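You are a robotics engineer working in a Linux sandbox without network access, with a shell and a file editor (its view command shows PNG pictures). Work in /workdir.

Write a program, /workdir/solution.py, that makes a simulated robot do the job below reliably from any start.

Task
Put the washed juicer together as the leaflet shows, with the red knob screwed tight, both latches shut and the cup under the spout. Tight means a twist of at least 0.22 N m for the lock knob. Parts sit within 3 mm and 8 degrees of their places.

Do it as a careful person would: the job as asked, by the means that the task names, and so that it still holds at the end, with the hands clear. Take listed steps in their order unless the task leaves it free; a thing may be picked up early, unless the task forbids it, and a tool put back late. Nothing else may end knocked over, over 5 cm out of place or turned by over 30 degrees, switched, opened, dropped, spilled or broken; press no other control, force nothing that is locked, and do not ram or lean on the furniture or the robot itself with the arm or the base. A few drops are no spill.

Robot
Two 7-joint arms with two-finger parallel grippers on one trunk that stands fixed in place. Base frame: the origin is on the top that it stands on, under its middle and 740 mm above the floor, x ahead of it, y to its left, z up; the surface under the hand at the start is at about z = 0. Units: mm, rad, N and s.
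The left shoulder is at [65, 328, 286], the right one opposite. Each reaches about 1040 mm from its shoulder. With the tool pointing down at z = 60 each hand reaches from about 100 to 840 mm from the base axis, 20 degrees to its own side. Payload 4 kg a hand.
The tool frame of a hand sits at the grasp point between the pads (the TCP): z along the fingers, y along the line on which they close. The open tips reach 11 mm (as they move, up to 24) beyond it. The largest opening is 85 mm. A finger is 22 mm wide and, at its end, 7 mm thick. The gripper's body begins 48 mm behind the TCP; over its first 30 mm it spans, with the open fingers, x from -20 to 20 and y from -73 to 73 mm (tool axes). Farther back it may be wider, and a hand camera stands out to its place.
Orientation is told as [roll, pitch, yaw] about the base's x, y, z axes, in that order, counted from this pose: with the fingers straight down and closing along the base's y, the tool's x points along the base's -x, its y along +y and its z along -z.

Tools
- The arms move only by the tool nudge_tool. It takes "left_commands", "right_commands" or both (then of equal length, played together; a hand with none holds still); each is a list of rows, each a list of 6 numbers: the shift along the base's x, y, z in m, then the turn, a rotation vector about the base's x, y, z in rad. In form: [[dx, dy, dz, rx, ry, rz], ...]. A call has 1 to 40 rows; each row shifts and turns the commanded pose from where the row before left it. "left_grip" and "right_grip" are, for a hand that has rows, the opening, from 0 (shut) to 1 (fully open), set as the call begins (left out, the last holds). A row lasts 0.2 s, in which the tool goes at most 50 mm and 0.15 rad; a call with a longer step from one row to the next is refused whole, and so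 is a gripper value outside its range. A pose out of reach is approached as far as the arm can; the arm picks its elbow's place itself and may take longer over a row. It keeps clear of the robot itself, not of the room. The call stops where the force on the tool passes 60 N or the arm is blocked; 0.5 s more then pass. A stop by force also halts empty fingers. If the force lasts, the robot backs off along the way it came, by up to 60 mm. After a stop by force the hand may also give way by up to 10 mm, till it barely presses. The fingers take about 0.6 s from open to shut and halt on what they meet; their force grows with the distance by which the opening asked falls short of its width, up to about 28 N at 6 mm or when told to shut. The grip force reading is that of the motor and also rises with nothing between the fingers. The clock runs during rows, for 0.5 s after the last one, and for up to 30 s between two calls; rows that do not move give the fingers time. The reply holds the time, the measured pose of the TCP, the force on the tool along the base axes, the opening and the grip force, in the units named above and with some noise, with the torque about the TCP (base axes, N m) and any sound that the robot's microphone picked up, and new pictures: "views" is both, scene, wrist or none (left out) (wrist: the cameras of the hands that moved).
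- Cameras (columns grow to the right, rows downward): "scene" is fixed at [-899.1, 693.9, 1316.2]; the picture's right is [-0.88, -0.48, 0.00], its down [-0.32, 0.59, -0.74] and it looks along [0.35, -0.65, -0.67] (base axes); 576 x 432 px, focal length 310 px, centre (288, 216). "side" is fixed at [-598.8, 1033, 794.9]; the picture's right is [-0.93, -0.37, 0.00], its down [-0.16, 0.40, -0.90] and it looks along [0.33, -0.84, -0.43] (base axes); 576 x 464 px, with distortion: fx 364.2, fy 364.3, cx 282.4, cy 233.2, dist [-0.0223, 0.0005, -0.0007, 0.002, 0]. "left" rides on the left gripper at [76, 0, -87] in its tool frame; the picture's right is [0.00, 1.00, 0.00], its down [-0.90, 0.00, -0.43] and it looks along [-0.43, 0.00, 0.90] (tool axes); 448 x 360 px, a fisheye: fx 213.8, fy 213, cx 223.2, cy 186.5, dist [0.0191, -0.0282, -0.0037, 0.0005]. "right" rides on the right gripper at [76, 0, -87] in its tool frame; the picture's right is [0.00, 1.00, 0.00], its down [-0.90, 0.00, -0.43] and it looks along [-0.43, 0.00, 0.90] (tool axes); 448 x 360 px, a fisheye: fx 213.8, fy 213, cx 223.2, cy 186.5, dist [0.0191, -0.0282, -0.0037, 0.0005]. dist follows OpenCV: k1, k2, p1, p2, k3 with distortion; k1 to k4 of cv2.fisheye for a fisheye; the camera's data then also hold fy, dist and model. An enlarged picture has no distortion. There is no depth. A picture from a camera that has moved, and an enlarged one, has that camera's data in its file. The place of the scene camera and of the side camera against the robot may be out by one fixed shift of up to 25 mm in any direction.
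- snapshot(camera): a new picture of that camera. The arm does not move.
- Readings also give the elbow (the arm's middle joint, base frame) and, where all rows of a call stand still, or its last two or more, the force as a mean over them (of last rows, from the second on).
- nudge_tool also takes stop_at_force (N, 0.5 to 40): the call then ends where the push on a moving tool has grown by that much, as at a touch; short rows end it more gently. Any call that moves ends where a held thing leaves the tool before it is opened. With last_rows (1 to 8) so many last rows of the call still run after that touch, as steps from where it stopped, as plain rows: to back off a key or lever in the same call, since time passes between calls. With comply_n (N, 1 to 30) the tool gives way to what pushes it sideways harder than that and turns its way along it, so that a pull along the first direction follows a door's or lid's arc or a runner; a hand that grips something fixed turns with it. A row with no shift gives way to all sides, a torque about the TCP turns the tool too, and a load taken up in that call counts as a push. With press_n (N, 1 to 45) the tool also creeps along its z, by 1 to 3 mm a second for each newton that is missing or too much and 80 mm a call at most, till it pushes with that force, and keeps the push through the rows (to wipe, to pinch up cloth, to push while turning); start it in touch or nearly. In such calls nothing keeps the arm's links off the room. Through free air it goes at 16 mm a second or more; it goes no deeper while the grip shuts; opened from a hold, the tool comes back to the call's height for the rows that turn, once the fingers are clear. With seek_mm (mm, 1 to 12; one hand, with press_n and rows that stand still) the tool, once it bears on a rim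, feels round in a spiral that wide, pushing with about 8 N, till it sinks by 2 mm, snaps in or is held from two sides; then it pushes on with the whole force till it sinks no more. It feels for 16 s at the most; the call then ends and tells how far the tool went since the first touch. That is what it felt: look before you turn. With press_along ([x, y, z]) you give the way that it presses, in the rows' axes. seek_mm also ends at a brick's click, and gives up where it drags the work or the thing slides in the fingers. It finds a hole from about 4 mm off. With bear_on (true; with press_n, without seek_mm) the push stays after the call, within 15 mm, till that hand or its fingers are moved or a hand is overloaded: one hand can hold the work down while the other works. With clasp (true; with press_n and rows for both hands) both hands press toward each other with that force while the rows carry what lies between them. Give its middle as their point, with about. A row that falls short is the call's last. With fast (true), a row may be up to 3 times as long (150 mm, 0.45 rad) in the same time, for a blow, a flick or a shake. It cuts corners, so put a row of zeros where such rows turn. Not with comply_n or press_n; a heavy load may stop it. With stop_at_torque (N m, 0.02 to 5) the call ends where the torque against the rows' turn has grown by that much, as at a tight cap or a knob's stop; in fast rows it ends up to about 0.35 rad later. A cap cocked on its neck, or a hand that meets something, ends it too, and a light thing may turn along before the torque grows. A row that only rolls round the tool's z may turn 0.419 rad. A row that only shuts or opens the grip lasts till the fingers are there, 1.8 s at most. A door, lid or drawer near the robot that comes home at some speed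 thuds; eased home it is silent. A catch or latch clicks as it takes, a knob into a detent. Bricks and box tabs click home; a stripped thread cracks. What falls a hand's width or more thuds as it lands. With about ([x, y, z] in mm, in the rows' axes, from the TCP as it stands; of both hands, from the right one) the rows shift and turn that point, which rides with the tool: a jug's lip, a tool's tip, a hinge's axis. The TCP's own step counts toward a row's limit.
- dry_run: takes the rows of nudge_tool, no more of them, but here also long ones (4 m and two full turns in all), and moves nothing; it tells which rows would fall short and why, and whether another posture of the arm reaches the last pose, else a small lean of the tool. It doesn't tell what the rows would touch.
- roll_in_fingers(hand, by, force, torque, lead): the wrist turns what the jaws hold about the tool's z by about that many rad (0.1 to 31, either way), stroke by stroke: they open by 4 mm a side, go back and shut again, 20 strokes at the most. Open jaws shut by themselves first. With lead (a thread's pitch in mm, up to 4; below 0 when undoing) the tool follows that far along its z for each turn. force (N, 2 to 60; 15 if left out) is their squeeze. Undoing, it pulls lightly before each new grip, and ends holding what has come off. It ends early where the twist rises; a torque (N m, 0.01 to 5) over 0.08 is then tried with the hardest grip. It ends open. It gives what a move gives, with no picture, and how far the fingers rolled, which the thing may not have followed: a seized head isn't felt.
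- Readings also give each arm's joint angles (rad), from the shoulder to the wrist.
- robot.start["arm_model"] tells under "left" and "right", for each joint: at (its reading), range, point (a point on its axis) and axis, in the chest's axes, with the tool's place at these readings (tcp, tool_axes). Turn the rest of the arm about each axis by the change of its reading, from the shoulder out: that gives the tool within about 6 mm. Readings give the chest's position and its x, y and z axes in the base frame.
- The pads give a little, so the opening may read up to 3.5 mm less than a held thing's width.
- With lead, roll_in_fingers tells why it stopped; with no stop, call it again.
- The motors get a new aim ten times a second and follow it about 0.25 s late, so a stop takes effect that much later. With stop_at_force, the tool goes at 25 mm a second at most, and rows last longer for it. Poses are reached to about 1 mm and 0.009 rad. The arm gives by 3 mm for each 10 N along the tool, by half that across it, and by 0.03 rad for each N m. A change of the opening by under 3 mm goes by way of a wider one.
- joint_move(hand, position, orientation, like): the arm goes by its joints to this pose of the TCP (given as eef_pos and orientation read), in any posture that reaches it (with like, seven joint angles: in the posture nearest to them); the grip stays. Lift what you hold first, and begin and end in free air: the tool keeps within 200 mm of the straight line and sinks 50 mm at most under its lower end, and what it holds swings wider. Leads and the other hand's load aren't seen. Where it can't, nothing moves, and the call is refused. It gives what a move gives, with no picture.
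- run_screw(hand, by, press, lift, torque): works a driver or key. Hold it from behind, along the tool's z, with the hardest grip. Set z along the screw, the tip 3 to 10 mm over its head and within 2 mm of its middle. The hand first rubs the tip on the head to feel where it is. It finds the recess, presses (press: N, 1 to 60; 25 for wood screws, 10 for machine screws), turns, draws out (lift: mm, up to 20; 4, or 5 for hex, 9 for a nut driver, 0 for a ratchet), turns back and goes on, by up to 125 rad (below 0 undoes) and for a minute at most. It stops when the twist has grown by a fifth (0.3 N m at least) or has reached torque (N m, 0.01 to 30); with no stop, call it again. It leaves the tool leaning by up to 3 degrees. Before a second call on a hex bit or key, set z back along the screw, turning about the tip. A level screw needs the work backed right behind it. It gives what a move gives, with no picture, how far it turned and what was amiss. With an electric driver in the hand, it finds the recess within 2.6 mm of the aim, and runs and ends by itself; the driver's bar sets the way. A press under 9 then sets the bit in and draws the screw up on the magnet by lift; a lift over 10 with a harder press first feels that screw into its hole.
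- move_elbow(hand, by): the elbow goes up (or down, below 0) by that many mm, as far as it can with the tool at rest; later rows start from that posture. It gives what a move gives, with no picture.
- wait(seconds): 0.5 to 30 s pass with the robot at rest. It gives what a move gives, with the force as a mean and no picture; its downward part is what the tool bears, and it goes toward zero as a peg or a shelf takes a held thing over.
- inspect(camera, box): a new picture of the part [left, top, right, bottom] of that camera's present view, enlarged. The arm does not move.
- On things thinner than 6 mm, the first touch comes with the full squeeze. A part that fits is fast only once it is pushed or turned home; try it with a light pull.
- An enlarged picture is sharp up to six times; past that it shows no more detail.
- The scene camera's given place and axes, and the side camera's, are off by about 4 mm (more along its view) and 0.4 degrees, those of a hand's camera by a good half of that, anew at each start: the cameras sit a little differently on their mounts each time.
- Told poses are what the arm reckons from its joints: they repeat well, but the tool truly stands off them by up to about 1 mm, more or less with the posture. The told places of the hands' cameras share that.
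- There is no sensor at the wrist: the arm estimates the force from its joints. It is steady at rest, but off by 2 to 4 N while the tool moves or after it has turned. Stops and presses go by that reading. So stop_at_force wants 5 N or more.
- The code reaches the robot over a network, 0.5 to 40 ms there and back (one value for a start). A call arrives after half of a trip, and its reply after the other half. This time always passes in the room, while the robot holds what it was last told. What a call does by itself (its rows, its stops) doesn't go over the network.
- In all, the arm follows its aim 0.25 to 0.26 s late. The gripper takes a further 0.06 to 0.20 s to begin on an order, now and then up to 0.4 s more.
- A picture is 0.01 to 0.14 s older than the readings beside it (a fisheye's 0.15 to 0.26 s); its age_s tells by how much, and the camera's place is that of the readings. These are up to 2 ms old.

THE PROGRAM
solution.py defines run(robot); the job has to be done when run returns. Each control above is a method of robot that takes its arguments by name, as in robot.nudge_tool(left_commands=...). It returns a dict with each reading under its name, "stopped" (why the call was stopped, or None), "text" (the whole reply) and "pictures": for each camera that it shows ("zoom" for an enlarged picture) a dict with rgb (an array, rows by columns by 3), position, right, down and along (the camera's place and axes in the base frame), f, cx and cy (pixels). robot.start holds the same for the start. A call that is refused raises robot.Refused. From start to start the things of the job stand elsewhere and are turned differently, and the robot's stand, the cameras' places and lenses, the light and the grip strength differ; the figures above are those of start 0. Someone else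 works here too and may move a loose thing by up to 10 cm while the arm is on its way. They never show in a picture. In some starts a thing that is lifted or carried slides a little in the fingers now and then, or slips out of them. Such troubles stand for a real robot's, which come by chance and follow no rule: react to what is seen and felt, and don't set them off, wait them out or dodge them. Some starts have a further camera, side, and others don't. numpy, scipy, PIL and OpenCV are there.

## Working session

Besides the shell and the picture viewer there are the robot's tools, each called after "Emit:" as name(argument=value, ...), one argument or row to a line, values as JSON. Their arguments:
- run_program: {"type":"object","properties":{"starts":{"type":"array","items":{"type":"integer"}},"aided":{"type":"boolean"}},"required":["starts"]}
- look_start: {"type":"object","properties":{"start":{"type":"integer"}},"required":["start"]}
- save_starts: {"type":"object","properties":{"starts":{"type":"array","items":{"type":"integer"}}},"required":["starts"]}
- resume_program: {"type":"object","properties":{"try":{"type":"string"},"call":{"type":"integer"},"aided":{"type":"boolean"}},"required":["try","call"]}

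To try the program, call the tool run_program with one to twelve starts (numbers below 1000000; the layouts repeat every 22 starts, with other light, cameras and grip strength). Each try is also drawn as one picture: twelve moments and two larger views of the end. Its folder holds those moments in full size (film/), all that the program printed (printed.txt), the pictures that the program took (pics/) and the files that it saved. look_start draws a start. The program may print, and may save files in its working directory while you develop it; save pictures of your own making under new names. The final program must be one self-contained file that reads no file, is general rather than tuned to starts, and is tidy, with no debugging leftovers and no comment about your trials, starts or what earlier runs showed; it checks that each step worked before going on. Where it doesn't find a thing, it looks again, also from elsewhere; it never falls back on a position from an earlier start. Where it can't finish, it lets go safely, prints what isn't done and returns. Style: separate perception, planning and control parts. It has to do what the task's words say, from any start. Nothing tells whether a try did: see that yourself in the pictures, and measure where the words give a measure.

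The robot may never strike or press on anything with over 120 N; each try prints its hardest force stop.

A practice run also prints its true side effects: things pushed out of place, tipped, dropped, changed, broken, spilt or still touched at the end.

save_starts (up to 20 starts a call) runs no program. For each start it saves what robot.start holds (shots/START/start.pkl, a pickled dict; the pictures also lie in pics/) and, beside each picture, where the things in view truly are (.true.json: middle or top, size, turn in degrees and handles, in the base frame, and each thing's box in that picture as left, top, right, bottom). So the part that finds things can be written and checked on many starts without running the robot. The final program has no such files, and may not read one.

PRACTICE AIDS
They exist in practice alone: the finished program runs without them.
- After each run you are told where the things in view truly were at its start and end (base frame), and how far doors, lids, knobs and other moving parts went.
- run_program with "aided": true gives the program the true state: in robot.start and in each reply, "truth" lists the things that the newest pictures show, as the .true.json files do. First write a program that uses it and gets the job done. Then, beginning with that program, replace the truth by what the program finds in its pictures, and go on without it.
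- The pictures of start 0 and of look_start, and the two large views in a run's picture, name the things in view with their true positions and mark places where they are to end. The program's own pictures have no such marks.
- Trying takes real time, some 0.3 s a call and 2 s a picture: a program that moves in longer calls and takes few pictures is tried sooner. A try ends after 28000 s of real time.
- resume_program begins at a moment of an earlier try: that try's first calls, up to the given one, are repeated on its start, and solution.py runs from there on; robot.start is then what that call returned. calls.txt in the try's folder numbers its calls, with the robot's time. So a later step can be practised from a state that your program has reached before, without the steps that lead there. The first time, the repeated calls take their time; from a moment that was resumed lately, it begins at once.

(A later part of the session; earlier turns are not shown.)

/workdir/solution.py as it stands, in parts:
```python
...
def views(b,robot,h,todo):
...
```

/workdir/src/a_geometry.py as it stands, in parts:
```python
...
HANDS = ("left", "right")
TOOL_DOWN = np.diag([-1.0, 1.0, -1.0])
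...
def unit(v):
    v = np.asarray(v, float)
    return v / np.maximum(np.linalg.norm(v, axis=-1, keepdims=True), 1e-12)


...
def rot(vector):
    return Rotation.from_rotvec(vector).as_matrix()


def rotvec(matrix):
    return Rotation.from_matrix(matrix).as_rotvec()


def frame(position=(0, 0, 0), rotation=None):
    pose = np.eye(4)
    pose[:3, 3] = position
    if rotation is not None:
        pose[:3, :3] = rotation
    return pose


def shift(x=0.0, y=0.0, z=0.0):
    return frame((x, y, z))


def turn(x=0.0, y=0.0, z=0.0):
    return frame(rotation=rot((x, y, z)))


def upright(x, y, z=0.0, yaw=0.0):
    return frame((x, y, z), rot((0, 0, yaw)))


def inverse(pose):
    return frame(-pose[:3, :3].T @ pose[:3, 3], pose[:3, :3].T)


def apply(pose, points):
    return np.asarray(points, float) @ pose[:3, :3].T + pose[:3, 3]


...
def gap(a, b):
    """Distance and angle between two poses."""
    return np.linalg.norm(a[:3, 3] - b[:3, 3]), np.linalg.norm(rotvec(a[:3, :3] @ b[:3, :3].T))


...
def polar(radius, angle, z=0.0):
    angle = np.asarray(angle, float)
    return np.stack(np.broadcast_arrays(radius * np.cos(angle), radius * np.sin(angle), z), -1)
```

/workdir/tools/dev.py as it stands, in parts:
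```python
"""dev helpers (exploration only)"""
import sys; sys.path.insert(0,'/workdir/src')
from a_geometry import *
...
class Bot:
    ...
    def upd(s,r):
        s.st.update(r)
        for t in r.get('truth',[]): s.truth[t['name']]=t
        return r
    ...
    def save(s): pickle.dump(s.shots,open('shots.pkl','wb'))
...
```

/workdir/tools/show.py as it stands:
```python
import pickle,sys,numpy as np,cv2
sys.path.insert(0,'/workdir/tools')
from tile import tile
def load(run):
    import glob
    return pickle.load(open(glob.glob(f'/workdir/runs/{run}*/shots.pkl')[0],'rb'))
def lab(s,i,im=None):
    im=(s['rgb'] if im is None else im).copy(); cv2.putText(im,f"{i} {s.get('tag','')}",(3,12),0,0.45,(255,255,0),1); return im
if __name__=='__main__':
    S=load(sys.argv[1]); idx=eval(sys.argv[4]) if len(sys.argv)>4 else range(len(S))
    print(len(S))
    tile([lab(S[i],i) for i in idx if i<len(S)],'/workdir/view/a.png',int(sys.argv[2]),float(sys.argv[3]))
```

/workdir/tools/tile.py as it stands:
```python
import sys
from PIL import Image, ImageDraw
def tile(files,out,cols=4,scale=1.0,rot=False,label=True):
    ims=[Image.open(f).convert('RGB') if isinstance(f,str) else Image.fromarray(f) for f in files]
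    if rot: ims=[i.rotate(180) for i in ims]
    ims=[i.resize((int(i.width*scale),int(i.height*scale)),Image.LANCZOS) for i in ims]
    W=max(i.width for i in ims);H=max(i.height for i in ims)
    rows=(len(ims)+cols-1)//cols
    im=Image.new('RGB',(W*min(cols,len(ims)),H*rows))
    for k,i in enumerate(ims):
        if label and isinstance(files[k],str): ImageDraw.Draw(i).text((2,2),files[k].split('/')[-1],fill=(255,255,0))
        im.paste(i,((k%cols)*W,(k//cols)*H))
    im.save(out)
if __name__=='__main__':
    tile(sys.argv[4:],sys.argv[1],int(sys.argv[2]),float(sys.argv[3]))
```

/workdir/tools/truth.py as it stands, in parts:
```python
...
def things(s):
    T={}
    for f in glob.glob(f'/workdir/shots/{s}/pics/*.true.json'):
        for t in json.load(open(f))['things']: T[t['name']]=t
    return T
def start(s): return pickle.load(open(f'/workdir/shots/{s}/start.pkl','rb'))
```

View /workdir/view/a.png

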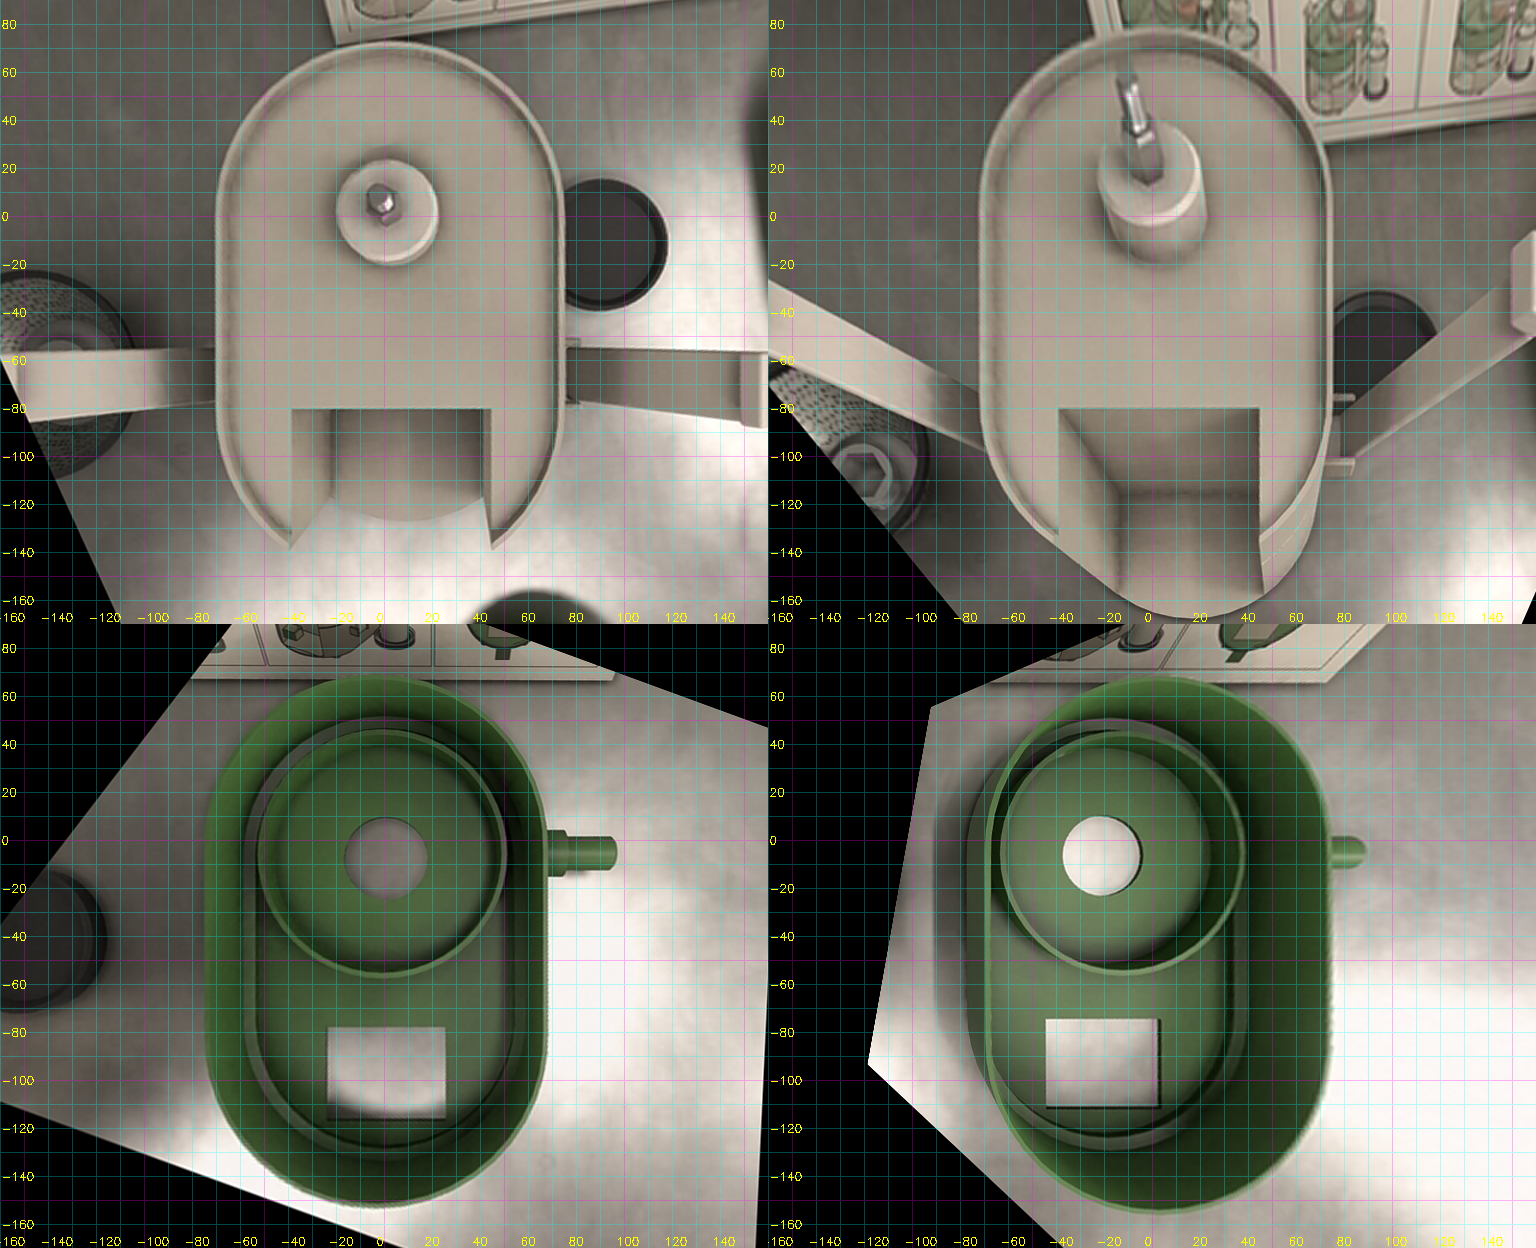

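```bash
cd /workdir; cat > src/b_shapes.py <<'E'
from a_geometry import *

# ======================================================================================
# Shapes: triangle meshes with the edges that a camera can see
# ======================================================================================

SIDES = 48


def stadium(radius, length=0.0):
    """Outline of a circle about the origin, drawn out towards -y by `length`."""
    if not length:
        return polar(radius, np.arange(SIDES) * 2 * math.pi / SIDES)[:, :2]
    half = polar(radius, np.linspace(0, math.pi, SIDES // 2 + 1))[:, :2]
    return np.vstack([half, -half - (0, length)])


def hexagon(flats, corners=6):
    """Hexagon with a corner on +x, `flats` across, with `corners` points on its outline."""
    angle = np.arange(corners) * 2 * math.pi / corners
    return polar(flats / 2 / np.cos(angle % (math.pi / 3) - math.pi / 6), angle)[:, :2]


def rounded(half_x, half_y, radius):
    arc = np.linspace(0, math.pi / 2, 5)
    signs = ((1, 1), (-1, 1), (-1, -1), (1, -1))
    return np.vstack([polar(radius, arc + k * math.pi / 2)[:, :2] + (sx * (half_x - radius), sy * (half_y - radius))
                      for k, (sx, sy) in enumerate(signs)])


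def ring(outline, z):
    return np.column_stack([outline, np.full(len(outline), float(z))])


def cap(points):
    """Triangles that fill a flat outline which runs anticlockwise about z."""
    left, out = list(range(len(points))), []
    while len(left) > 3:
        for k in range(len(left)):
            ear = [left[k - 1], left[k], left[(k + 1) % len(left)]]
            corners = points[ear, :2]
            sides = np.roll(corners, -1, 0) - corners
            rest = points[[i for i in left if i not in ear], None, :2] - corners
            inside = (sides[:, 0] * rest[..., 1] - sides[:, 1] * rest[..., 0] > -1e-9).all(1)
            if sides[0, 0] * sides[1, 1] - sides[0, 1] * sides[1, 0] > 1e-9 and not inside.any():
                break
        out.append(ear)
        del left[k]
    return points[np.array(out + [left])]


class Shape:
    """Triangles, and the outward edges between them, each with the normals of its two faces."""

    def __init__(self, triangles, opaque, edges, normals, sharp):
        self.triangles, self.opaque = triangles, opaque
        self.edges, self.normals, self.sharp = edges, normals, sharp
        self._skin = None

    @classmethod
    def loft(cls, rings, hollow=False, clear=False, smooth=False):
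        """Skin over rings that go up the outside; a hollow shape goes on down the inside."""
        rings = np.array(list(rings) + ([rings[0]] if hollow else []), float)
        a, d = rings[:-1], rings[1:]
        b, c = np.roll(a, -1, 1), np.roll(d, -1, 1)
        faces = [np.stack([a, b, c], 2).reshape(-1, 3, 3), np.stack([a, c, d], 2).reshape(-1, 3, 3)]
        if not hollow:
            faces += [cap(rings[0])[:, ::-1], cap(rings[-1])]
        faces = np.concatenate(faces)
        normal = unit(np.cross(faces[:, 1] - faces[:, 0], faces[:, 2] - faces[:, 0]))
        seen, edges, normals = {}, [], []
        for index, face in enumerate(faces):
            for k in range(3):
                p, q = face[k], face[(k + 1) % 3]
                other = seen.get((q.tobytes(), p.tobytes()))
                if other is None:
                    seen[p.tobytes(), q.tobytes()] = index
                elif np.cross(normal[index], normal[other]) @ unit(q - p) > 0.02:
                    edges.append((p, q))
                    normals.append((normal[index], normal[other]))
        normals = np.array(normals)
        sharp = ((normals[:, 0] * normals[:, 1]).sum(1) < 0.88) & (not smooth)
        return cls(faces, np.full(len(faces), not clear), np.array(edges), normals, np.where(sharp, 1 + clear, 0))

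    @classmethod
    def lathe(cls, profile, length=0.0, **kind):
        return cls.loft([ring(stadium(r, length), z) for r, z in profile], **kind)

    @classmethod
    def prism(cls, outline, low, high, **kind):
        return cls.loft([ring(outline, low), ring(outline, high)], **kind)

    @classmethod
    def box(cls, x, y, z, **kind):
        return cls.prism([(x[0], y[0]), (x[1], y[0]), (x[1], y[1]), (x[0], y[1])], *z, **kind)

    @classmethod
    def pebble(cls, centre, size, radius):
        """Box with all its edges rounded."""
        half, rings = np.array(size) / 2, []
        for angle in np.r_[np.linspace(-1.4, 0, 4), np.linspace(1e-9, 1.4, 4)]:
            inset = radius * (1 - math.cos(angle))
            z = (half[2] - radius) * (1 if angle > 0 else -1) + radius * math.sin(angle)
            rings.append(ring(rounded(half[0] - inset, half[1] - inset, radius - inset), z) + centre)
        return cls.loft(rings, smooth=True)

    def __add__(self, other):
        names = ("triangles", "opaque", "edges", "normals", "sharp")
        return Shape(*(np.concatenate([getattr(self, n), getattr(other, n)]) for n in names))

    def moved(self, pose):
        return Shape(apply(pose, self.triangles), self.opaque, apply(pose, self.edges),
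                     self.normals @ pose[:3, :3].T, self.sharp)

    def plain(self):
        """The same solid with no edges to look for."""
        return Shape(self.triangles, self.opaque, self.edges[:0], self.normals[:0], self.sharp[:0])

    def outline(self, eye):
        """Indices of the edges that stand out when seen from `eye`: creases and silhouettes."""
        facing = np.einsum("efk,ek->ef", self.normals, eye - self.edges.mean(1)) > 0
        shown = (facing[:, 0] != facing[:, 1]) | ((self.sharp == 1) & facing.any(1)) | (self.sharp == 2)
        return np.flatnonzero(shown)

    def skin(self, spacing=4.0):
        """Points all over the surface, for clearance checks."""
        if self._skin is None:
            clouds = []
            for a, b, c in self.triangles:
                n = int(max(np.linalg.norm(b - a), np.linalg.norm(c - a), np.linalg.norm(c - b)) / spacing * 1.5) + 1
                i, j = np.triu_indices(n + 1)
                clouds.append(a + np.outer(i, b - a) / n + np.outer(n - j, c - a) / n)
            cloud = np.concatenate(clouds)
            self._skin = cloud[np.unique(np.round(cloud / spacing).astype(int), axis=0, return_index=True)[1]]
        return self._skin
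E
cat > src/d_vision.py <<'E'
from b_shapes import *

# ======================================================================================
# Perception, part 1: pictures, and fitting a shape's edges to them
# ======================================================================================


def camera_pose(picture):
    axes = np.column_stack([picture["right"], picture["down"], picture["along"]])
    u, _, vt = np.linalg.svd(axes)
    return frame(picture["position"], u @ vt)


class View:
    """An enlarged picture, which has no distortion, with the place of its camera."""

    def __init__(self, picture, mount=None, blockers=None):
        self.rgb = np.asarray(picture["rgb"])
        self.f, self.centre = float(picture["f"]), np.array([picture["cx"], picture["cy"]], float)
        self.told = camera_pose(picture)
        self.mount = np.eye(4) if mount is None else mount
        self.blockers = np.zeros((0, 3, 3)) if blockers is None else blockers
        self.tone = cv2.GaussianBlur(np.sqrt(self.rgb.astype(np.float32) + 8), (0, 0), 0.7)
        self.size = np.array(self.rgb.shape[1::-1])
        self._fields = {}

    @property
    def pose(self):
        return self.told @ self.mount

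    @property
    def eye(self):
        return self.pose[:3, 3]

    def local(self, points):
        return apply(inverse(self.pose), points)

    def pixels(self, local):
        return self.f * local[..., :2] / np.maximum(local[..., 2:], 1e-3) + self.centre

    def project(self, points):
        return self.pixels(self.local(points))

    def inside(self, pixels, margin=3):
        return ((pixels > margin) & (pixels < self.size - 1 - margin)).all(-1)

    def scale(self, point):
        """Millimetres to a pixel at that point."""
        return max(self.local(point)[2], 20.0) / self.f

    def hidden(self, points, triangles, slack=0.8):
        """Which points lie behind any of the triangles or behind the hand."""
        faces = self.local(np.concatenate([triangles, self.blockers]))
        faces = faces[(faces[..., 2] > 1).all(1)]
        local = self.local(points)
        out = np.zeros(len(points), bool)
        if not len(faces) or not len(points):
            return out
        corner, spot = self.pixels(faces), self.pixels(local)
        side = np.roll(corner, -1, 1) - corner
        area = side[:, 0, 0] * side[:, 1, 1] - side[:, 0, 1] * side[:, 1, 0]
        low, high = corner.min(1), corner.max(1)
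        keep = (area < -1e-6) & (low < spot.max(0)).all(1) & (high > spot.min(0)).all(1)
        corner, side, area, low, high, faces = (a[keep] for a in (corner, side, area, low, high, faces))
        x, y = spot[:, :1], spot[:, 1:]
        p, t = np.nonzero((x >= low[:, 0]) & (x <= high[:, 0]) & (y >= low[:, 1]) & (y <= high[:, 1]))
        offset = spot[p, None] - corner[t]
        share = (side[t, :, 0] * offset[..., 1] - side[t, :, 1] * offset[..., 0]) / area[t, None]
        depth = 1 / np.maximum((share / faces[t][:, [2, 0, 1], 2]).sum(1), 1e-9)
        out[p[(share >= 0).all(1) & (depth < local[p, 2] - slack)]] = True
        return out

    def field(self, blur):
        """Edge direction as a doubled angle, with a length of 1 on a clear edge and 0 on a plain face."""
        if blur not in self._fields:
            self._fields[blur] = edge_field(self.tone, blur)
        return self._fields[blur]


def edge_field(tone, blur, faint=0.07):
    gx, gy = (cv2.Sobel(tone, cv2.CV_32F, *order, scale=1 / 8) for order in ((1, 0), (0, 1)))
    xx, yy, xy = (gx * gx).mean(2), (gy * gy).mean(2), (gx * gy).mean(2)
    field = np.dstack([xx - yy, 2 * xy]) / (xx + yy + faint ** 2)[..., None]
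    return cv2.GaussianBlur(field, (0, 0), blur) * math.sqrt(1 + blur * blur / 2.5) if blur else field


def lookup(image, pixels):
    """The image at fractional pixels, zero outside it."""
    flat = np.ascontiguousarray(pixels.reshape(-1, 2), np.float32)
    flat = np.concatenate([flat, np.zeros((-len(flat) % 1024 or 1024, 2), np.float32)]).reshape(-1, 1024, 2)
    values = cv2.remap(image, flat, None, cv2.INTER_LINEAR)
    return values.reshape(-1, *image.shape[2:])[:pixels.size // 2].reshape(pixels.shape[:-1] + image.shape[2:])


class Trace:
    """Points on those edges of a shape that one view should show, in the shape's own frame."""

    def __init__(self, view, shape, pose, others=None, step=4.0, most=700):
        self.view = view
        index = shape.outline(apply(inverse(pose), view.eye))
        local = view.local(apply(pose, shape.edges[index]))
        ahead = (local[..., 2] > 5).all(1)
        index, ends = index[ahead], view.pixels(local[ahead])
        length = np.linalg.norm(ends[:, 1] - ends[:, 0], axis=1)
        total = np.r_[0, np.cumsum(length)]
        at = np.arange(0.5, total[-1], step)
        which = np.searchsorted(total, at) - 1
        edge, share = index[which], (at - total[which]) / length[which]
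        along = shape.edges[edge, 1] - shape.edges[edge, 0]
        points = shape.edges[edge, 0] + share[:, None] * along
        keep = np.flatnonzero(view.inside(view.project(apply(pose, points))))
        keep = keep[::len(keep) // (2 * most) + 1]
        self.framed = len(keep)
        solid = apply(pose, shape.triangles[shape.opaque])
        keep = keep[~view.hidden(apply(pose, points[keep]), solid if others is None else np.concatenate([solid, others]))]
        self.edge, self.share = edge[keep], share[keep]
        self.points, self.along = points[keep], unit(along[keep])

    def __len__(self):
        return len(self.points)

    def drawn(self, poses):
        """Camera coordinates, pixels and edge normals of the points, for one pose or many."""
        relative = inverse(self.view.pose) @ poses
        turned = np.swapaxes(relative[..., :3, :3], -1, -2)
        local, along = self.points @ turned + relative[..., None, :3, 3], self.along @ turned
        tangent = unit(along[..., :2] * local[..., 2:] - local[..., :2] * along[..., 2:])
        return local, self.view.pixels(local), tangent[..., ::-1] * (1, -1)

    def response(self, poses, blur=0):
        """How well the picture bears out each point: 1 on an edge that runs its way."""
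        _, pixels, normal = self.drawn(poses)
        field = lookup(self.view.field(blur), pixels)
        x, y = normal[..., 0], normal[..., 1]
        return field[..., 0] * (x * x - y * y) + field[..., 1] * 2 * x * y

    def measure(self, pose, reach):
        """For each point: how far off the picture's edge lies along its normal, and how plain it is."""
        local, pixels, normal = self.drawn(pose)
        count = int(math.ceil(reach)) + 2
        steps = np.arange(-count, count + 1)
        sideways = np.array([-1.5, 0, 1.5])[:, None, None] * (normal[:, ::-1] * (1, -1))[:, None, None]
        line = pixels[:, None, None] + steps[:, None] * normal[:, None, None] + sideways
        profile = lookup(self.view.tone, np.clip(line, 0, self.view.size - 1)).mean(1)
        slope = np.sqrt(((profile[:, 2:] - profile[:, :-2]) ** 2).mean(2)) / 2
        before, here, after = slope[:, :-2], slope[:, 1:-1], slope[:, 2:]
        where = steps[2:-2] + 0.5 * (before - after) / np.minimum(before - 2 * here + after, -1e-6)
        plain = here ** 2 / (here ** 2 + 0.06 ** 2)
        merit = ((here >= before) & (here > after)) * plain * here ** 0.3 * np.exp(-1.2 * np.minimum((where / reach) ** 2, 9))
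        best = (np.arange(len(self)), merit.argmax(1))
        found = merit[best] > 1e-3
        return local, normal, np.where(found, where[best], 0), plain[best] * found

    def support(self, pose, within=1.3):
        """For each point, 0 to 1: whether an edge of its direction lies right there."""
        _, _, offset, plain = self.measure(pose, 2.0)
        return (np.abs(offset) < within) * np.clip(self.response(pose) * 2, 0, 1) * (plain > 0.15)


def twist(vector):
    return frame(vector[:3], rot(vector[3:]))


def fit(views, shape, pose, loose, others=None, reaches=(5, 3, 2, 1.5), about=None, mount_loose=None, step=4.0):
    """Moves `pose` till the shape's edges lie on those of the views.

    `loose` tells how far the pose may be out, as three shifts and three turns in the frame `about`.
    With `mount_loose` the camera's seat on the hand, which the views share, is corrected as well.
    """
    about = pose if about is None else about
    held = inverse(about) @ pose
    spread = np.maximum(np.r_[loose, np.zeros(6) if mount_loose is None else mount_loose], 1e-6)
    state, mount = np.zeros(12), views[0].mount.copy()
    for reach in reaches:
        traces = [t for t in (Trace(v, shape, pose, others, step) for v in views) if len(t)]
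        if not traces:
            break
        for _ in range(2):
            rows, offsets, weights = [], [], []
            base = about @ twist(state[:6])
            for trace in traces:
                local, normal, offset, plain = trace.measure(pose, reach)
                depth = local[:, 2:]
                pull = trace.view.f / depth * np.hstack([normal, -(normal * local[:, :2] / depth).sum(1, keepdims=True)])
                own = pull @ (inverse(trace.view.pose) @ base)[:3, :3]
                rows.append(np.hstack([own, np.cross(apply(held, trace.points), own), -pull, -np.cross(local, pull)]))
                offsets.append(offset)
                weights.append(plain)
            rows, offsets, weights = np.vstack(rows) * spread, np.concatenate(offsets), np.concatenate(weights)
            change = np.zeros(12)
            for width in (reach, reach * 0.6, reach * 0.4):
                weight = weights / (1 + ((offsets - rows @ change) / width) ** 2) ** 2 * 0.5
                change = np.linalg.solve((rows.T * weight) @ rows + np.eye(12), (rows.T * weight) @ offsets - state / spread)
            state += change * spread
            pose = about @ twist(state[:6]) @ held
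            if mount_loose is not None:
                views[0].mount[:] = mount @ twist(state[6:])
    return pose


def agreement(views, shape, pose, others=None):
    """The share of the shape's visible edges that the views bear out, and how many points tell so."""
    traces = [t for t in (Trace(v, shape, pose, others) for v in views) if len(t)]
    votes = np.concatenate([t.support(pose) for t in traces] + [np.zeros(0)])
    return (float(votes.mean()) if len(votes) else 0.0), len(votes)
E
cat > tools/dims.py <<'E'
"""offline: fit model dimensions + poses + mount to saved close-ups"""
import sys; sys.path.insert(0,'/workdir/tools'); sys.path.insert(0,'/workdir/src')
from d_vision import *
from show import load
from tile import tile
def draw(view,shape,pose,others=None,im=None,sc=2,gain=1):
    if im is None:
        im=cv2.resize(view.rgb,None,fx=sc,fy=sc,interpolation=cv2.INTER_CUBIC)
        if gain!=1: im=(255*(im/255.)**(1/gain)).astype(np.uint8)
    t=Trace(view,shape,pose,others,step=3.5)
    if len(t):
        _,px,_=t.drawn(pose); ok=t.support(pose)
        for p,o in zip((px+.5)*sc-.5,ok): cv2.circle(im,(int(round(p[0]*16)),int(round(p[1]*16))),13,(0,255,255) if o>.3 else (255,0,255),-1,cv2.LINE_AA,4)
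    return im
def solve(groups,builders,params,free,mounts,reaches=(8,5,3,2,2),mount_free=True,verbose=True,sig=1.5):
    """groups: list of dict(name,pose,views,mount(key)); builders[name](params)->Shape"""
    p0=dict(params); keys=list(mounts); nv=sum(len(g['views']) for g in groups)
    nP=len(free); N=nP+6*len(groups)+6*len(keys)+6*nv
    sp=np.r_[[sig]*nP,[3,3,.02,1e-4,1e-4,.2]*len(groups),([2.2,2.2,2.2,.004,.004,.004] if mount_free else [1e-4]*3+[1e-6]*3)*len(keys),[.35,.35,.35,.0008,.0008,.0008]*nv]
    x=np.zeros(N); G0=[g['pose'].copy() for g in groups]; M0={k:mounts[k].copy() for k in keys}
    for reach in reaches:
        names={g['name'] for g in groups}; sh={n:builders[n](params) for n in names}; dsh={}
        for j,k in enumerate(free):
            n=k.split('.')[0]; q=dict(params); q[k]+=0.01; s=builders[n](q)
            if s.edges.shape==sh[n].edges.shape: dsh[j]=(n,(s.edges-sh[n].edges)/0.01)
        for it in range(2):
            A=[];b=[];w=[]; vi=0
            if it: sh={n:builders[n](params) for n in names}
            for gi,g in enumerate(groups):
                for v in g['views']:
                    o=nP+6*len(groups)+6*len(keys)+6*vi; vi+=1
                    v.mount=mounts[g['mount']]@twist(x[o:o+6])
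                    t=Trace(v,sh[g['name']],g['pose'],g.get('others'))
                    if not len(t): continue
                    local,normal,off,plain=t.measure(g['pose'],reach); d=local[:,2:]
                    pull=v.f/d*np.hstack([normal,-(normal*local[:,:2]/d).sum(1,keepdims=True)]); own=pull@(inverse(v.pose)@g['pose'])[:3,:3]
                    R=np.zeros((len(t),N)); R[:,nP+6*gi:nP+6*gi+6]=np.hstack([own,np.cross(t.points,own)])
                    c=np.hstack([-pull,-np.cross(local,pull)]); m=nP+6*len(groups)+6*keys.index(g['mount']); R[:,m:m+6]=c; R[:,o:o+6]=c
                    for j,(n,de) in dsh.items():
                        if n==g['name'] and de.shape==sh[n].edges.shape: R[:,j]=((de[t.edge,0]*(1-t.share[:,None])+de[t.edge,1]*t.share[:,None])*own).sum(1)
                    A.append(R*sp); b.append(off); w.append(plain)
            A=np.vstack(A);b=np.concatenate(b);w=np.concatenate(w); c=np.zeros(N)
            for width in(reach,reach*.6,reach*.4):
                W=w/(1+((b-A@c)/width)**2)**2*.3; H=(A.T*W)@A+np.eye(N); c=np.linalg.solve(H,(A.T*W)@b-x/sp)
            x+=c*sp
            for j,k in enumerate(free): params[k]=p0[k]+x[j]
            for gi,g in enumerate(groups): g['pose']=G0[gi]@twist(x[nP+6*gi:nP+6*gi+6])
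            for i,k in enumerate(keys): m=nP+6*len(groups)+6*i; mounts[k]=M0[k]@twist(x[m:m+6])
    sd=np.sqrt(np.diag(np.linalg.inv(H)))*sp
    if verbose:
        print('; '.join(f'{k} {params[k]:.2f}({sd[j]:.2f})' for j,k in enumerate(free)))
        for k in keys: print(k,np.round(mounts[k][:3,3],2),np.round(np.degrees(rotvec(mounts[k][:3,:3])),2))
    return params
E
cat > tools/protos.py <<'E'
from dims import *
S=Shape
P={}
def D(name,**k): P.update({f'{name}.{a}':float(b) for a,b in k.items()})
def G(p,name):
    class O: pass
    o=O(); o.__dict__={k.split('.')[1]:v for k,v in p.items() if k.startswith(name+'.')}; return o
def c_outline(r,L,bx):
    a0=math.acos(bx/r); low=polar(r,np.linspace(-a0,0,9))[:,:2]-(0,L); top=polar(r,np.linspace(0,math.pi,25))[:,:2]
    return np.vstack([low,top,low[::-1]*(-1,1)])
D('motor',r=72,L=80,deck=94,rim=98,ri=69.5,bx=42,by=-80,floor=10,bot=4,br=21,bz=113,bc=1.5,cx=114,cr=30,cri=26,cz=8,tz=144,tr=4,hz=130)
def motor(p):
    g=G(p,'motor'); o=c_outline(g.r,g.L,g.bx)
    s=S.prism(np.vstack([o,[(-g.bx,g.by),(g.bx,g.by)]])*(1-.01/72),g.bot+1,g.deck)
    s+=S.prism(np.vstack([o,c_outline(g.ri,g.L,g.bx)[::-1]]),g.bot,g.rim)
    s+=S.lathe([(g.r-.02,g.bot+.1),(g.r-.02,g.floor)],g.L)
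    s+=S.lathe([(g.br,g.deck-5),(g.br,g.bz-g.bc),(g.br-g.bc,g.bz)])+S.lathe([(g.tr,g.bz-5),(g.tr,g.tz)])
    s+=S.lathe([(g.cr,0),(g.cr,g.cz),(g.cri,g.cz),(g.cri,3)]).moved(shift(g.cx))
    return s
D('bowl',r=71.5,L=80,h=45,ri=68.5,z1=5,r0=68.5,lr=65,lz=8,fz=3,rr=56,rri=53,rz=22,hr=20.5,wx=30,w0=-130,w1=-84,sz=14,sr=7.5,sR=10.5,s1=84,s2=108)
def bowl(p):
    g=G(p,'bowl')
    s=S.lathe([(g.r0,0),(g.r0,g.z1-1),(g.r,g.z1),(g.r,g.h),(g.ri,g.h),(g.ri,g.lz),(g.lr,g.lz),(g.lr,0)],g.L,hollow=True)
    s+=S.lathe([(g.rr,0.1),(g.rr,g.rz),(g.rri,g.rz),(g.rri,g.fz),(g.hr,g.fz),(g.hr,0.1)],hollow=True)
    rect=lambda d:np.array([(-g.wx-d,g.w0-d),(g.wx+d,g.w0-d),(g.wx+d,g.w1+d),(-g.wx-d,g.w1+d)])
    s+=S.loft([ring(rect(4),.1),ring(rect(4),g.fz-.2),ring(rect(0),g.fz),ring(rect(0),.1)],hollow=True)
    s+=S.lathe([(g.lr,-.2),(g.lr,g.fz-.1)],g.L).plain().moved(shift(z=-200))
    s+=S.lathe([(g.sR,70),(g.sR,g.s1),(g.sr,g.s1),(g.sr,g.s2)]).moved(shift(z=g.sz)@turn(y=math.pi/2))
    return s
D('drawer',x=40,y=33,h=78,t=2.5,r=4,hx=10,hy=57,hz=48,hh=16,hr=2.5,f=3)
def drawer(p):
    g=G(p,'drawer'); o=rounded(g.x,g.y,g.r); i=rounded(g.x-g.t,g.y-g.t,g.r-g.t+.1)
    return S.loft([ring(o,0),ring(o,g.h),ring(i,g.h),ring(i,g.f)],clear=True)+S.pebble((0,-(g.hy+31)/2,g.hz),(2*g.hx,g.hy-31,g.hh),g.hr)
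D('cup',r0=21,r1=27,R=27.2,t=1.3,z=78.7,f=3)
def cup(p):
    g=G(p,'cup'); a=np.linspace(-math.pi/2,1.5*math.pi,12,endpoint=False)
    return S.lathe([(g.r0,0),(g.r1,78)],clear=True,smooth=True)+S.lathe([(g.R+g.t*math.cos(b),g.z+g.t*math.sin(b)) for b in a],hollow=True,smooth=True)
D('knob',r=13.7,h=22,c=1,dr=5)
def knob(p):
    g=G(p,'knob'); return S.lathe([(g.r,0),(g.r,g.h-g.c),(g.r-g.c,g.h),(g.dr,g.h),(g.dr,g.h-.5)])
D('coupling',r=19.3,fz=4,af=24,h=16,c=1.2,cz=1.5,ai=12.8)
def coupling(p):
    g=G(p,'coupling'); H=lambda a:hexagon(a,48); C=stadium(g.r)
    return S.loft([ring(C,0),ring(C,g.fz),ring(H(g.af),g.fz),ring(H(g.af),g.h-g.cz),ring(H(g.af-2*g.c),g.h),ring(H(g.ai),g.h),ring(H(g.ai),0)],hollow=True)
D('basket',r0=31,R=54,h=38,rz=34,Ri=50,hr=18,hz=12,af=25,fz=3,fr=29)
def basket(p):
    g=G(p,'basket'); C=stadium
    return S.loft([ring(C(g.r0),0),ring(C(g.r0),2),ring(C(g.Ri+1),g.rz),ring(C(g.R),g.rz),ring(C(g.R),g.h),ring(C(g.Ri),g.h),ring(C(g.Ri),g.rz),ring(C(g.fr),g.fz),ring(C(g.hr),g.fz),ring(C(g.hr),g.hz),ring(hexagon(g.af,48),g.hz),ring(hexagon(g.af,48),0)],hollow=True)
D('pusher',r=19.5,z1=54,R=29,z2=60,c=1.5,kr=14,h=86,kc=2)
def pusher(p):
    g=G(p,'pusher'); return S.lathe([(g.r-2,0),(g.r,2),(g.r,g.z1),(g.R,g.z1),(g.R,g.z2-g.c),(g.R-g.c,g.z2),(g.kr,g.z2),(g.kr,g.h-g.kc),(g.kr-g.kc,g.h)])
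D('collar',R=28,z1=11,Rt=25.5,h=15,ri=21.4,c=1.5)
def collar(p):
    g=G(p,'collar'); return S.lathe([(g.R,0),(g.R,g.z1),(g.Rt,g.h),(g.ri,g.h),(g.ri,g.c),(g.ri+g.c,0)],hollow=True)
D('dish',R=55,h=30,Ri=52,fr=50,fz=16,hr=24.5,hz=12,R0=53,z0=13,r0=28)
def dish(p):
    g=G(p,'dish'); return S.lathe([(g.r0,0),(g.r0,g.z0-4),(g.R0,g.z0),(g.R,g.h),(g.Ri,g.h),(g.fr,g.fz),(g.hr,g.hz),(g.hr,0)],hollow=True)
D('tip',x=33,y=25,h=25,r=3,a0=-4,a1=8,aw=5)
def tip(p):
    g=G(p,'tip'); return S.pebble((0,0,g.h/2),(g.x,g.y,g.h),g.r)+S.prism([(g.a0,-g.aw),(g.a1,0),(g.a0,g.aw)],g.h-2,g.h+.01)
D('cover',r=72,L=80,z1=8,z0=4,r0=68,dr=30,dz=42,cr=26,cz=66,tr=24,ti=21,bz=32,lx=80,l0=-82,l1=-58,lz0=4,lz1=14,li=70,h=80)
def cover(p):
    g=G(p,'cover'); a=np.linspace(0,1.5,7)
    s=S.lathe([(g.r0,0),(g.r0,g.z0-.1),(g.r,g.z0)]+[(g.r-g.dr*(1-math.cos(b)),g.z1+(g.dz-g.z1)*math.sin(b)) for b in a],g.L,clear=True,smooth=True)
    s+=S.lathe([(g.cr,g.bz),(g.cr,g.cz),(g.tr,g.cz),(g.tr,g.h),(g.ti,g.h),(g.ti,g.bz)],hollow=True,clear=True)
    return s+S.box((g.li,g.lx),(g.l0,g.l1),(g.lz0,g.lz1))+S.box((-g.lx,-g.li),(g.l0,g.l1),(g.lz0,g.lz1))
B=dict(motor=motor,bowl=bowl,drawer=drawer,cup=cup,knob=knob,coupling=coupling,basket=basket,pusher=pusher,collar=collar,dish=dish,tip=tip,cover=cover)
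NAMES={'juicer motor unit':('motor',(-28,36.5)),'juice bowl':('bowl',(-18,40)),'pulp drawer':('drawer',(0,12)),'tasting cup':('cup',(0,0)),'lock knob':('knob',(0,0)),'drive coupling':('coupling',(0,0)),'mesh basket':('basket',(0,0)),'food pusher':('pusher',(0,0)),'seal collar':('collar',(0,0)),'feed dish':('dish',(0,0)),'spout tip':('tip',(0,0)),'juicer cover':('cover',(0,40))}
def groups(runs):
    out=[]
    for run in runs:
        sh=load(run)
        for n,(k,off) in NAMES.items():
            ss=[s for s in sh if s.get('tag','').startswith(n)]
            if not ss or (k=='dish' and run=='007'): continue
            t=ss[0]['truth'][n]; out.append(dict(name=k,pose=upright(*t['centre'][:2],0,math.radians(t['yaw']))@shift(*off),views=[View(s) for s in ss],mount=run))
    return out
E
cat > tools/d1.py <<'E'
from protos import *
import pickle,time
gs=groups(['007','008_start14']); mounts={'007':np.eye(4),'008_start14':np.eye(4)}
t=time.time()
solve([g for g in gs if g['name'] in('cup','knob','collar','dish','bowl','motor','pusher','tip')],B,P,[],mounts,reaches=(25,15,10,6,4))
print(time.time()-t)
for g in gs:
    for v in g['views']: v.mount=mounts[g['mount']]
pickle.dump((gs,mounts),open('/tmp/gs.pkl','wb'))
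ims=[draw(g['views'][i],B[g['name']](P),g['pose'],sc=1) for g in gs for i in (0,1) if g['name'] not in('motor','bowl')]
tile(ims[:20],'/workdir/view/a.png',5,0.9)
E
cd tools; python3 d1.py
```

```text
007 [ 2.89 -1.6  -0.45] [ 0.4   0.09 -0.17]
008_start14 [ 2.28 -4.17 -2.98] [-1.08  0.21  0.12]
9.974259376525879
```

View /workdir/view/a.png

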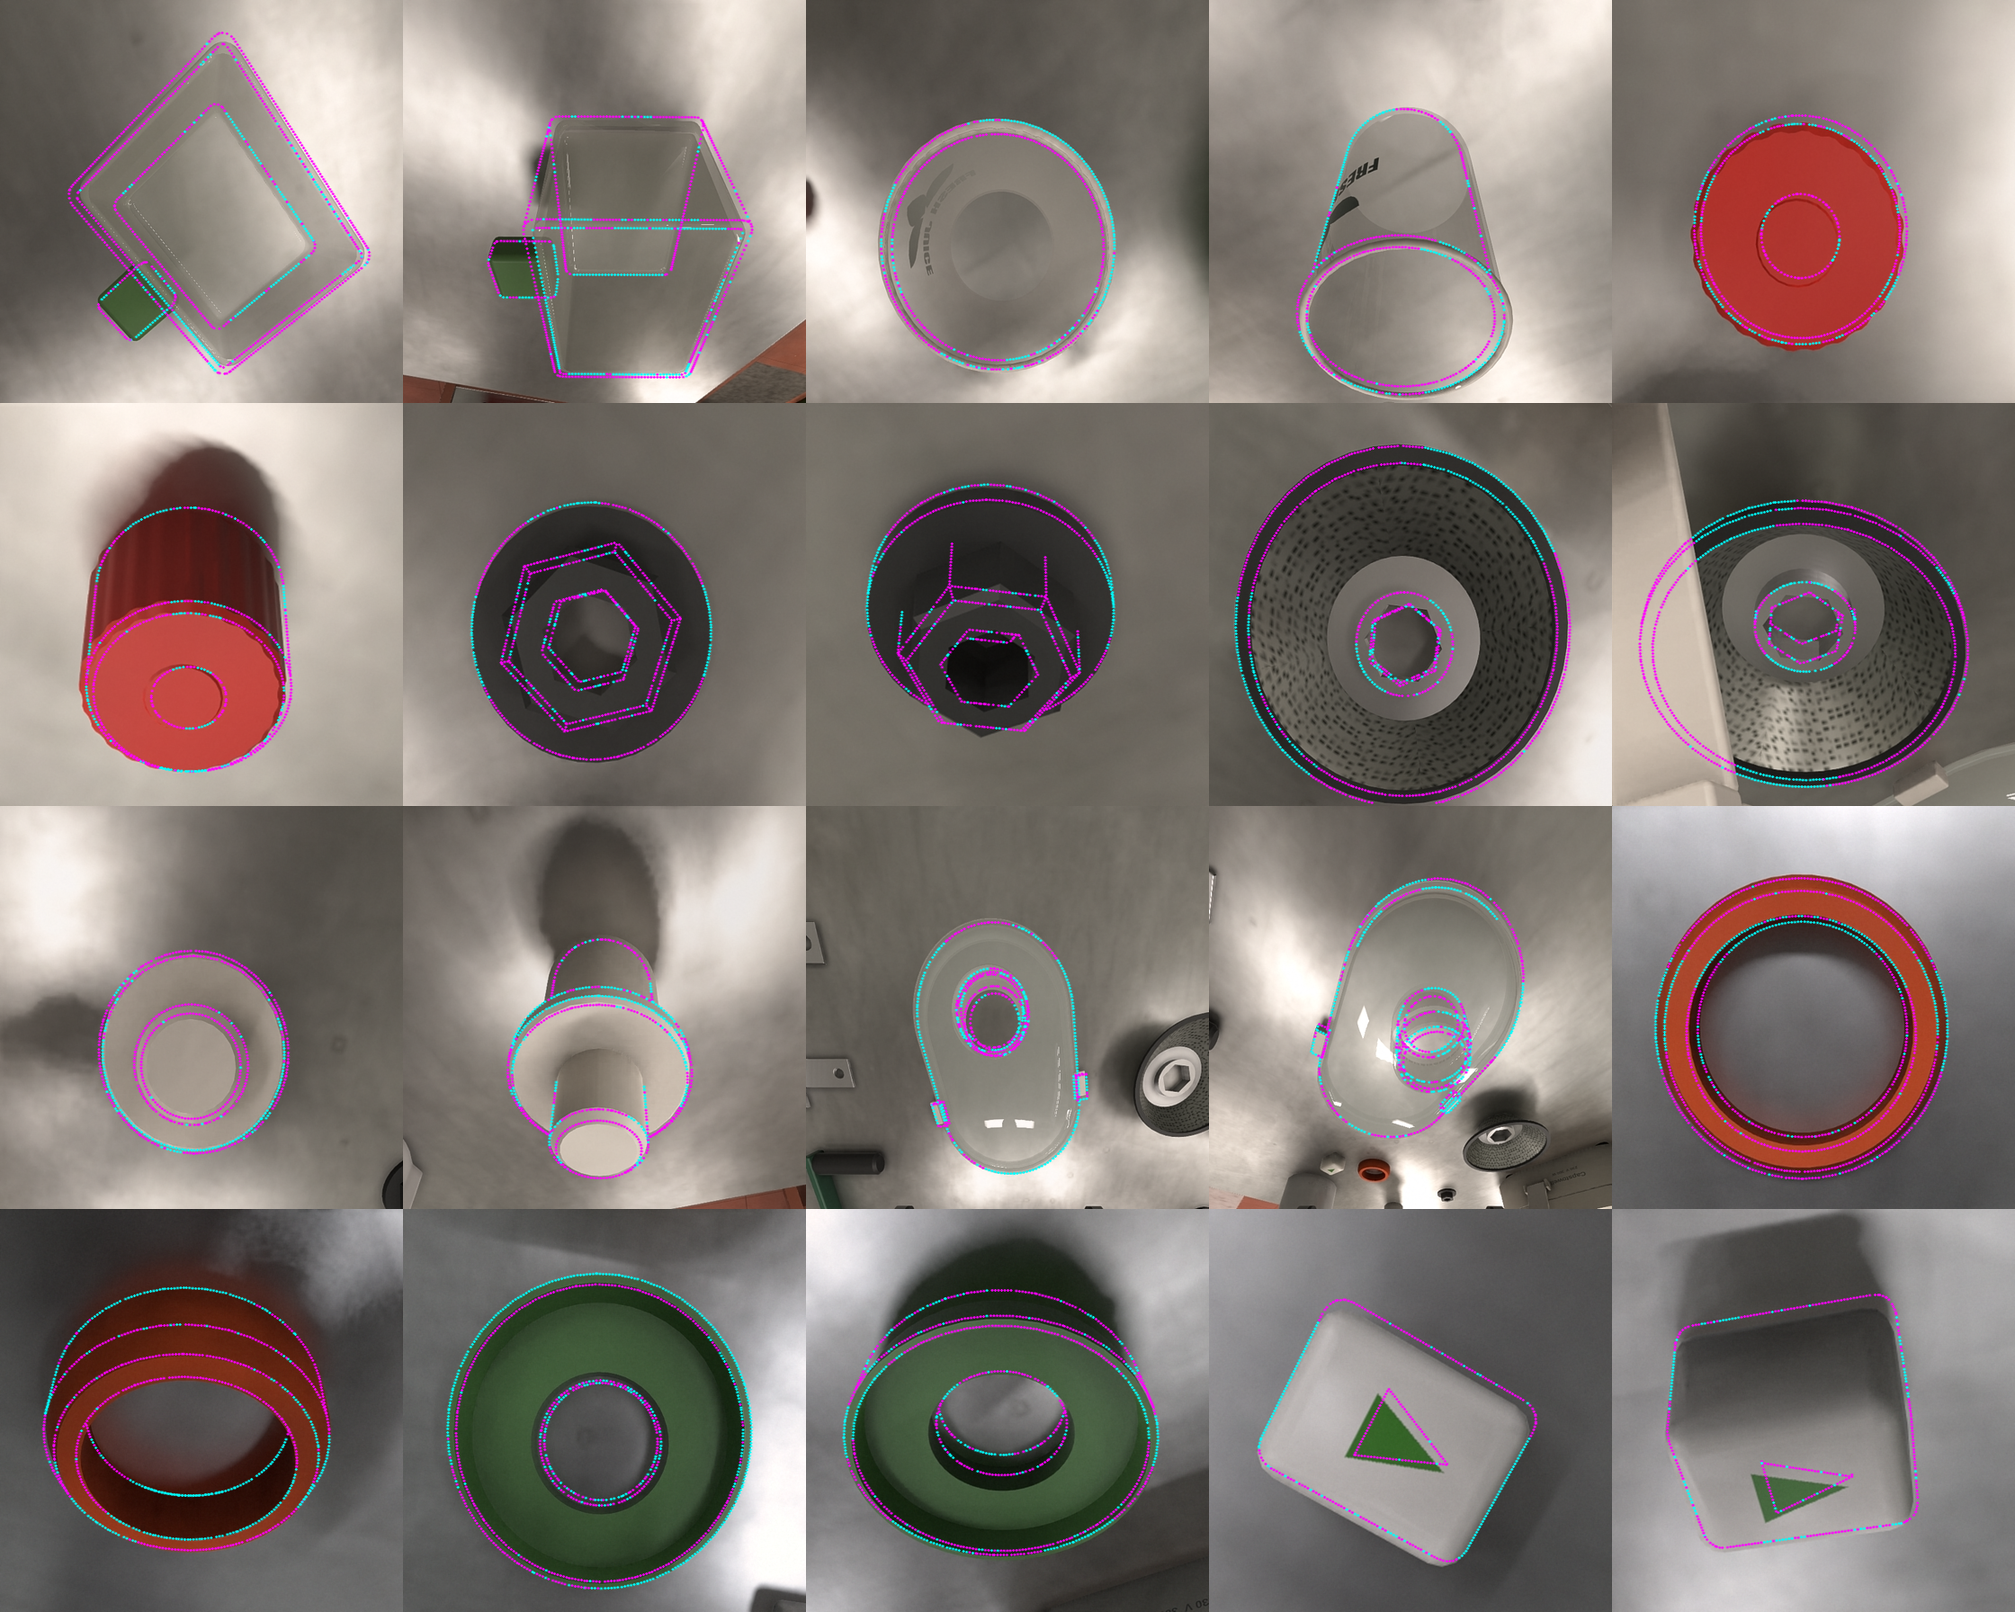

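```bash
cd /workdir; cp solution.py tools/explore2.py; cat > solution.py <<'E'
import sys,time; sys.path.insert(0,'/workdir/tools')
from dev import *
from explore2 import views
BOXES=[[60,0,250,215],[198,0,388,215],[130,110,318,300]]
def run(robot):
    b=Bot(robot); b.st0pics=robot.start['pictures']
    import truth as tr
    s=[s for s in range(22) if tr.things(s)['juicer motor unit']['centre']==b.truth['juicer motor unit']['centre']][0]
    b.truth.update(tr.things(s)); t0=time.time()
    def pose(y,x=420,z=420,pitch=20,yaw=0): return frame([x,y,z],rot([0,0,math.radians(yaw)])@rot([0,math.radians(pitch),0])@TOOL_DOWN)
    def shoot(h):
        for bx in BOXES:
            z=robot.inspect(camera=h,box=bx)['pictures']['zoom']; z.update(hand=h,tool=b.pose(h),tag='survey',q={g:b.q(g) for g in HANDS},truth=dict(b.truth)); b.shots.append(z)
    def both(Tl,Tr):
        a={}; D={}
        for h,T in (('left',Tl),('right',Tr)):
            C=b.pose(h); D[h]=np.r_[(T[:3,3]-C[:3,3])/1000,rotvec(T[:3,:3]@C[:3,:3].T)]
        n=int(max(max(np.linalg.norm(d[:3])/.045,np.linalg.norm(d[3:])/.14) for d in D.values()))+1
        b.upd(robot.nudge_tool(**{h+'_commands':[list(D[h]/n)]*n+[[0]*6]*2 for h in HANDS}))
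        print([np.round(gap(b.pose(h),T),2).tolist() for h,T in (('left',Tl),('right',Tr))],end=' ')
    both(pose(-50),pose(-560)); shoot('left'); shoot('right')
    both(pose(200),pose(-820,x=380)); shoot('left'); shoot('right')
    both(pose(480),pose(-300)); shoot('left'); shoot('right')
    b.save()
    M=(-28,36.5,-72)
    if s in(7,13,18):
        views(b,robot,'right',[('juicer motor unit',36,120,((80,1),(55,2),(25,2)),np.add(M,(0,0,122))),('juicer motor unit',75,170,((70,1),(35,2)),np.add(M,(110,-70,100))),
          ('juicer motor unit',60,170,((60,1),(30,1)),np.add(M,(110,0,10))),('juicer motor unit',90,220,((45,1),(25,2)),np.add(M,(0,70,40)))])
    if s in(3,9,12):
        views(b,robot,'right',[('juice bowl',45,130,((75,1),(40,2),(15,2)),(70,40,-8)),('juice bowl',120,230,((85,1),(50,2),(18,2)),(-18,0,0))])
    if s in(6,8):
        views(b,robot,'left',[('spout tip',28,130,((85,1),(50,3),(25,4)),(0,0,0)),('juicer cover',120,230,((85,1),(50,2),(15,3)),(0,0,0)),('feed dish',68,170,((85,1),(50,1),(15,2)),(0,0,0))])
    if s==0:
        for d in (0,0,0.3,0.3,0.3,1,1,-1,-0.3,-0.3,-0.3,0,10,-10,0,3,-3):
            b.upd(robot.nudge_tool(right_commands=[[d/1000,0,0,0,0,0]])); print(d,b.st['clock'],b.st['right_eef_pos'],b.st['right_orientation'])
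    print('real',round(time.time()-t0))
E
cat > tools/d2.py <<'E'
from protos import *
import pickle,time
gs,mounts=pickle.load(open('/tmp/gs.pkl','rb'))
for g in gs:
    if g['name'] in('coupling','basket'): g['pose']=g['pose']@turn(z=math.pi/6)
P.update({'dish.hr':27,'dish.hz':16,'dish.r0':30,'pusher.kr':12.5,'pusher.r':21,'drawer.y':32,'cover.cr':27,'cover.tr':26,'cover.ti':22,'cover.cz':66})
mounts['008_start14']=np.eye(4)
free='''motor.r motor.L motor.deck motor.rim motor.ri motor.bx motor.by motor.br motor.bz motor.cx motor.cr motor.cz bowl.r bowl.L bowl.ri bowl.rr bowl.rri bowl.rz bowl.hr bowl.wx bowl.w0 bowl.w1 bowl.sz bowl.sr bowl.s2 bowl.s1 bowl.sR bowl.lr bowl.lz bowl.fz
drawer.x drawer.y drawer.t drawer.hx drawer.hy drawer.hz drawer.hh drawer.r drawer.f cup.r0 cup.r1 cup.R cup.t knob.r knob.c knob.dr coupling.r coupling.fz coupling.af coupling.c coupling.cz coupling.ai basket.r0 basket.R basket.rz basket.Ri basket.hr basket.hz basket.af 
pusher.r pusher.z1 pusher.R pusher.z2 pusher.c pusher.kr pusher.kc collar.R collar.z1 collar.Rt collar.ri dish.R dish.Ri dish.hr dish.hz dish.R0 dish.z0 tip.x tip.y tip.h tip.r tip.a0 tip.a1 tip.aw cover.r cover.L cover.cr cover.cz cover.tr cover.ti cover.bz cover.lx cover.l0 cover.l1 cover.lz0 cover.lz1 cover.li cover.dr cover.dz cover.z1'''.split()
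solve(gs,B,P,free,mounts,reaches=(14,10,7,5,3,2))
pickle.dump((gs,mounts,P),open('/tmp/gs2.pkl','wb'))
ims=[draw(g['views'][i],B[g['name']](P),g['pose'],sc=1) for g in gs for i in (1,2) if i<len(g['views'])]
tile(ims[:20],'/workdir/view/a.png',5,0.9)
E
cd tools; (python3 d2.py > /tmp/d2.txt 2>&1 &)
```

```text
(no output)
```

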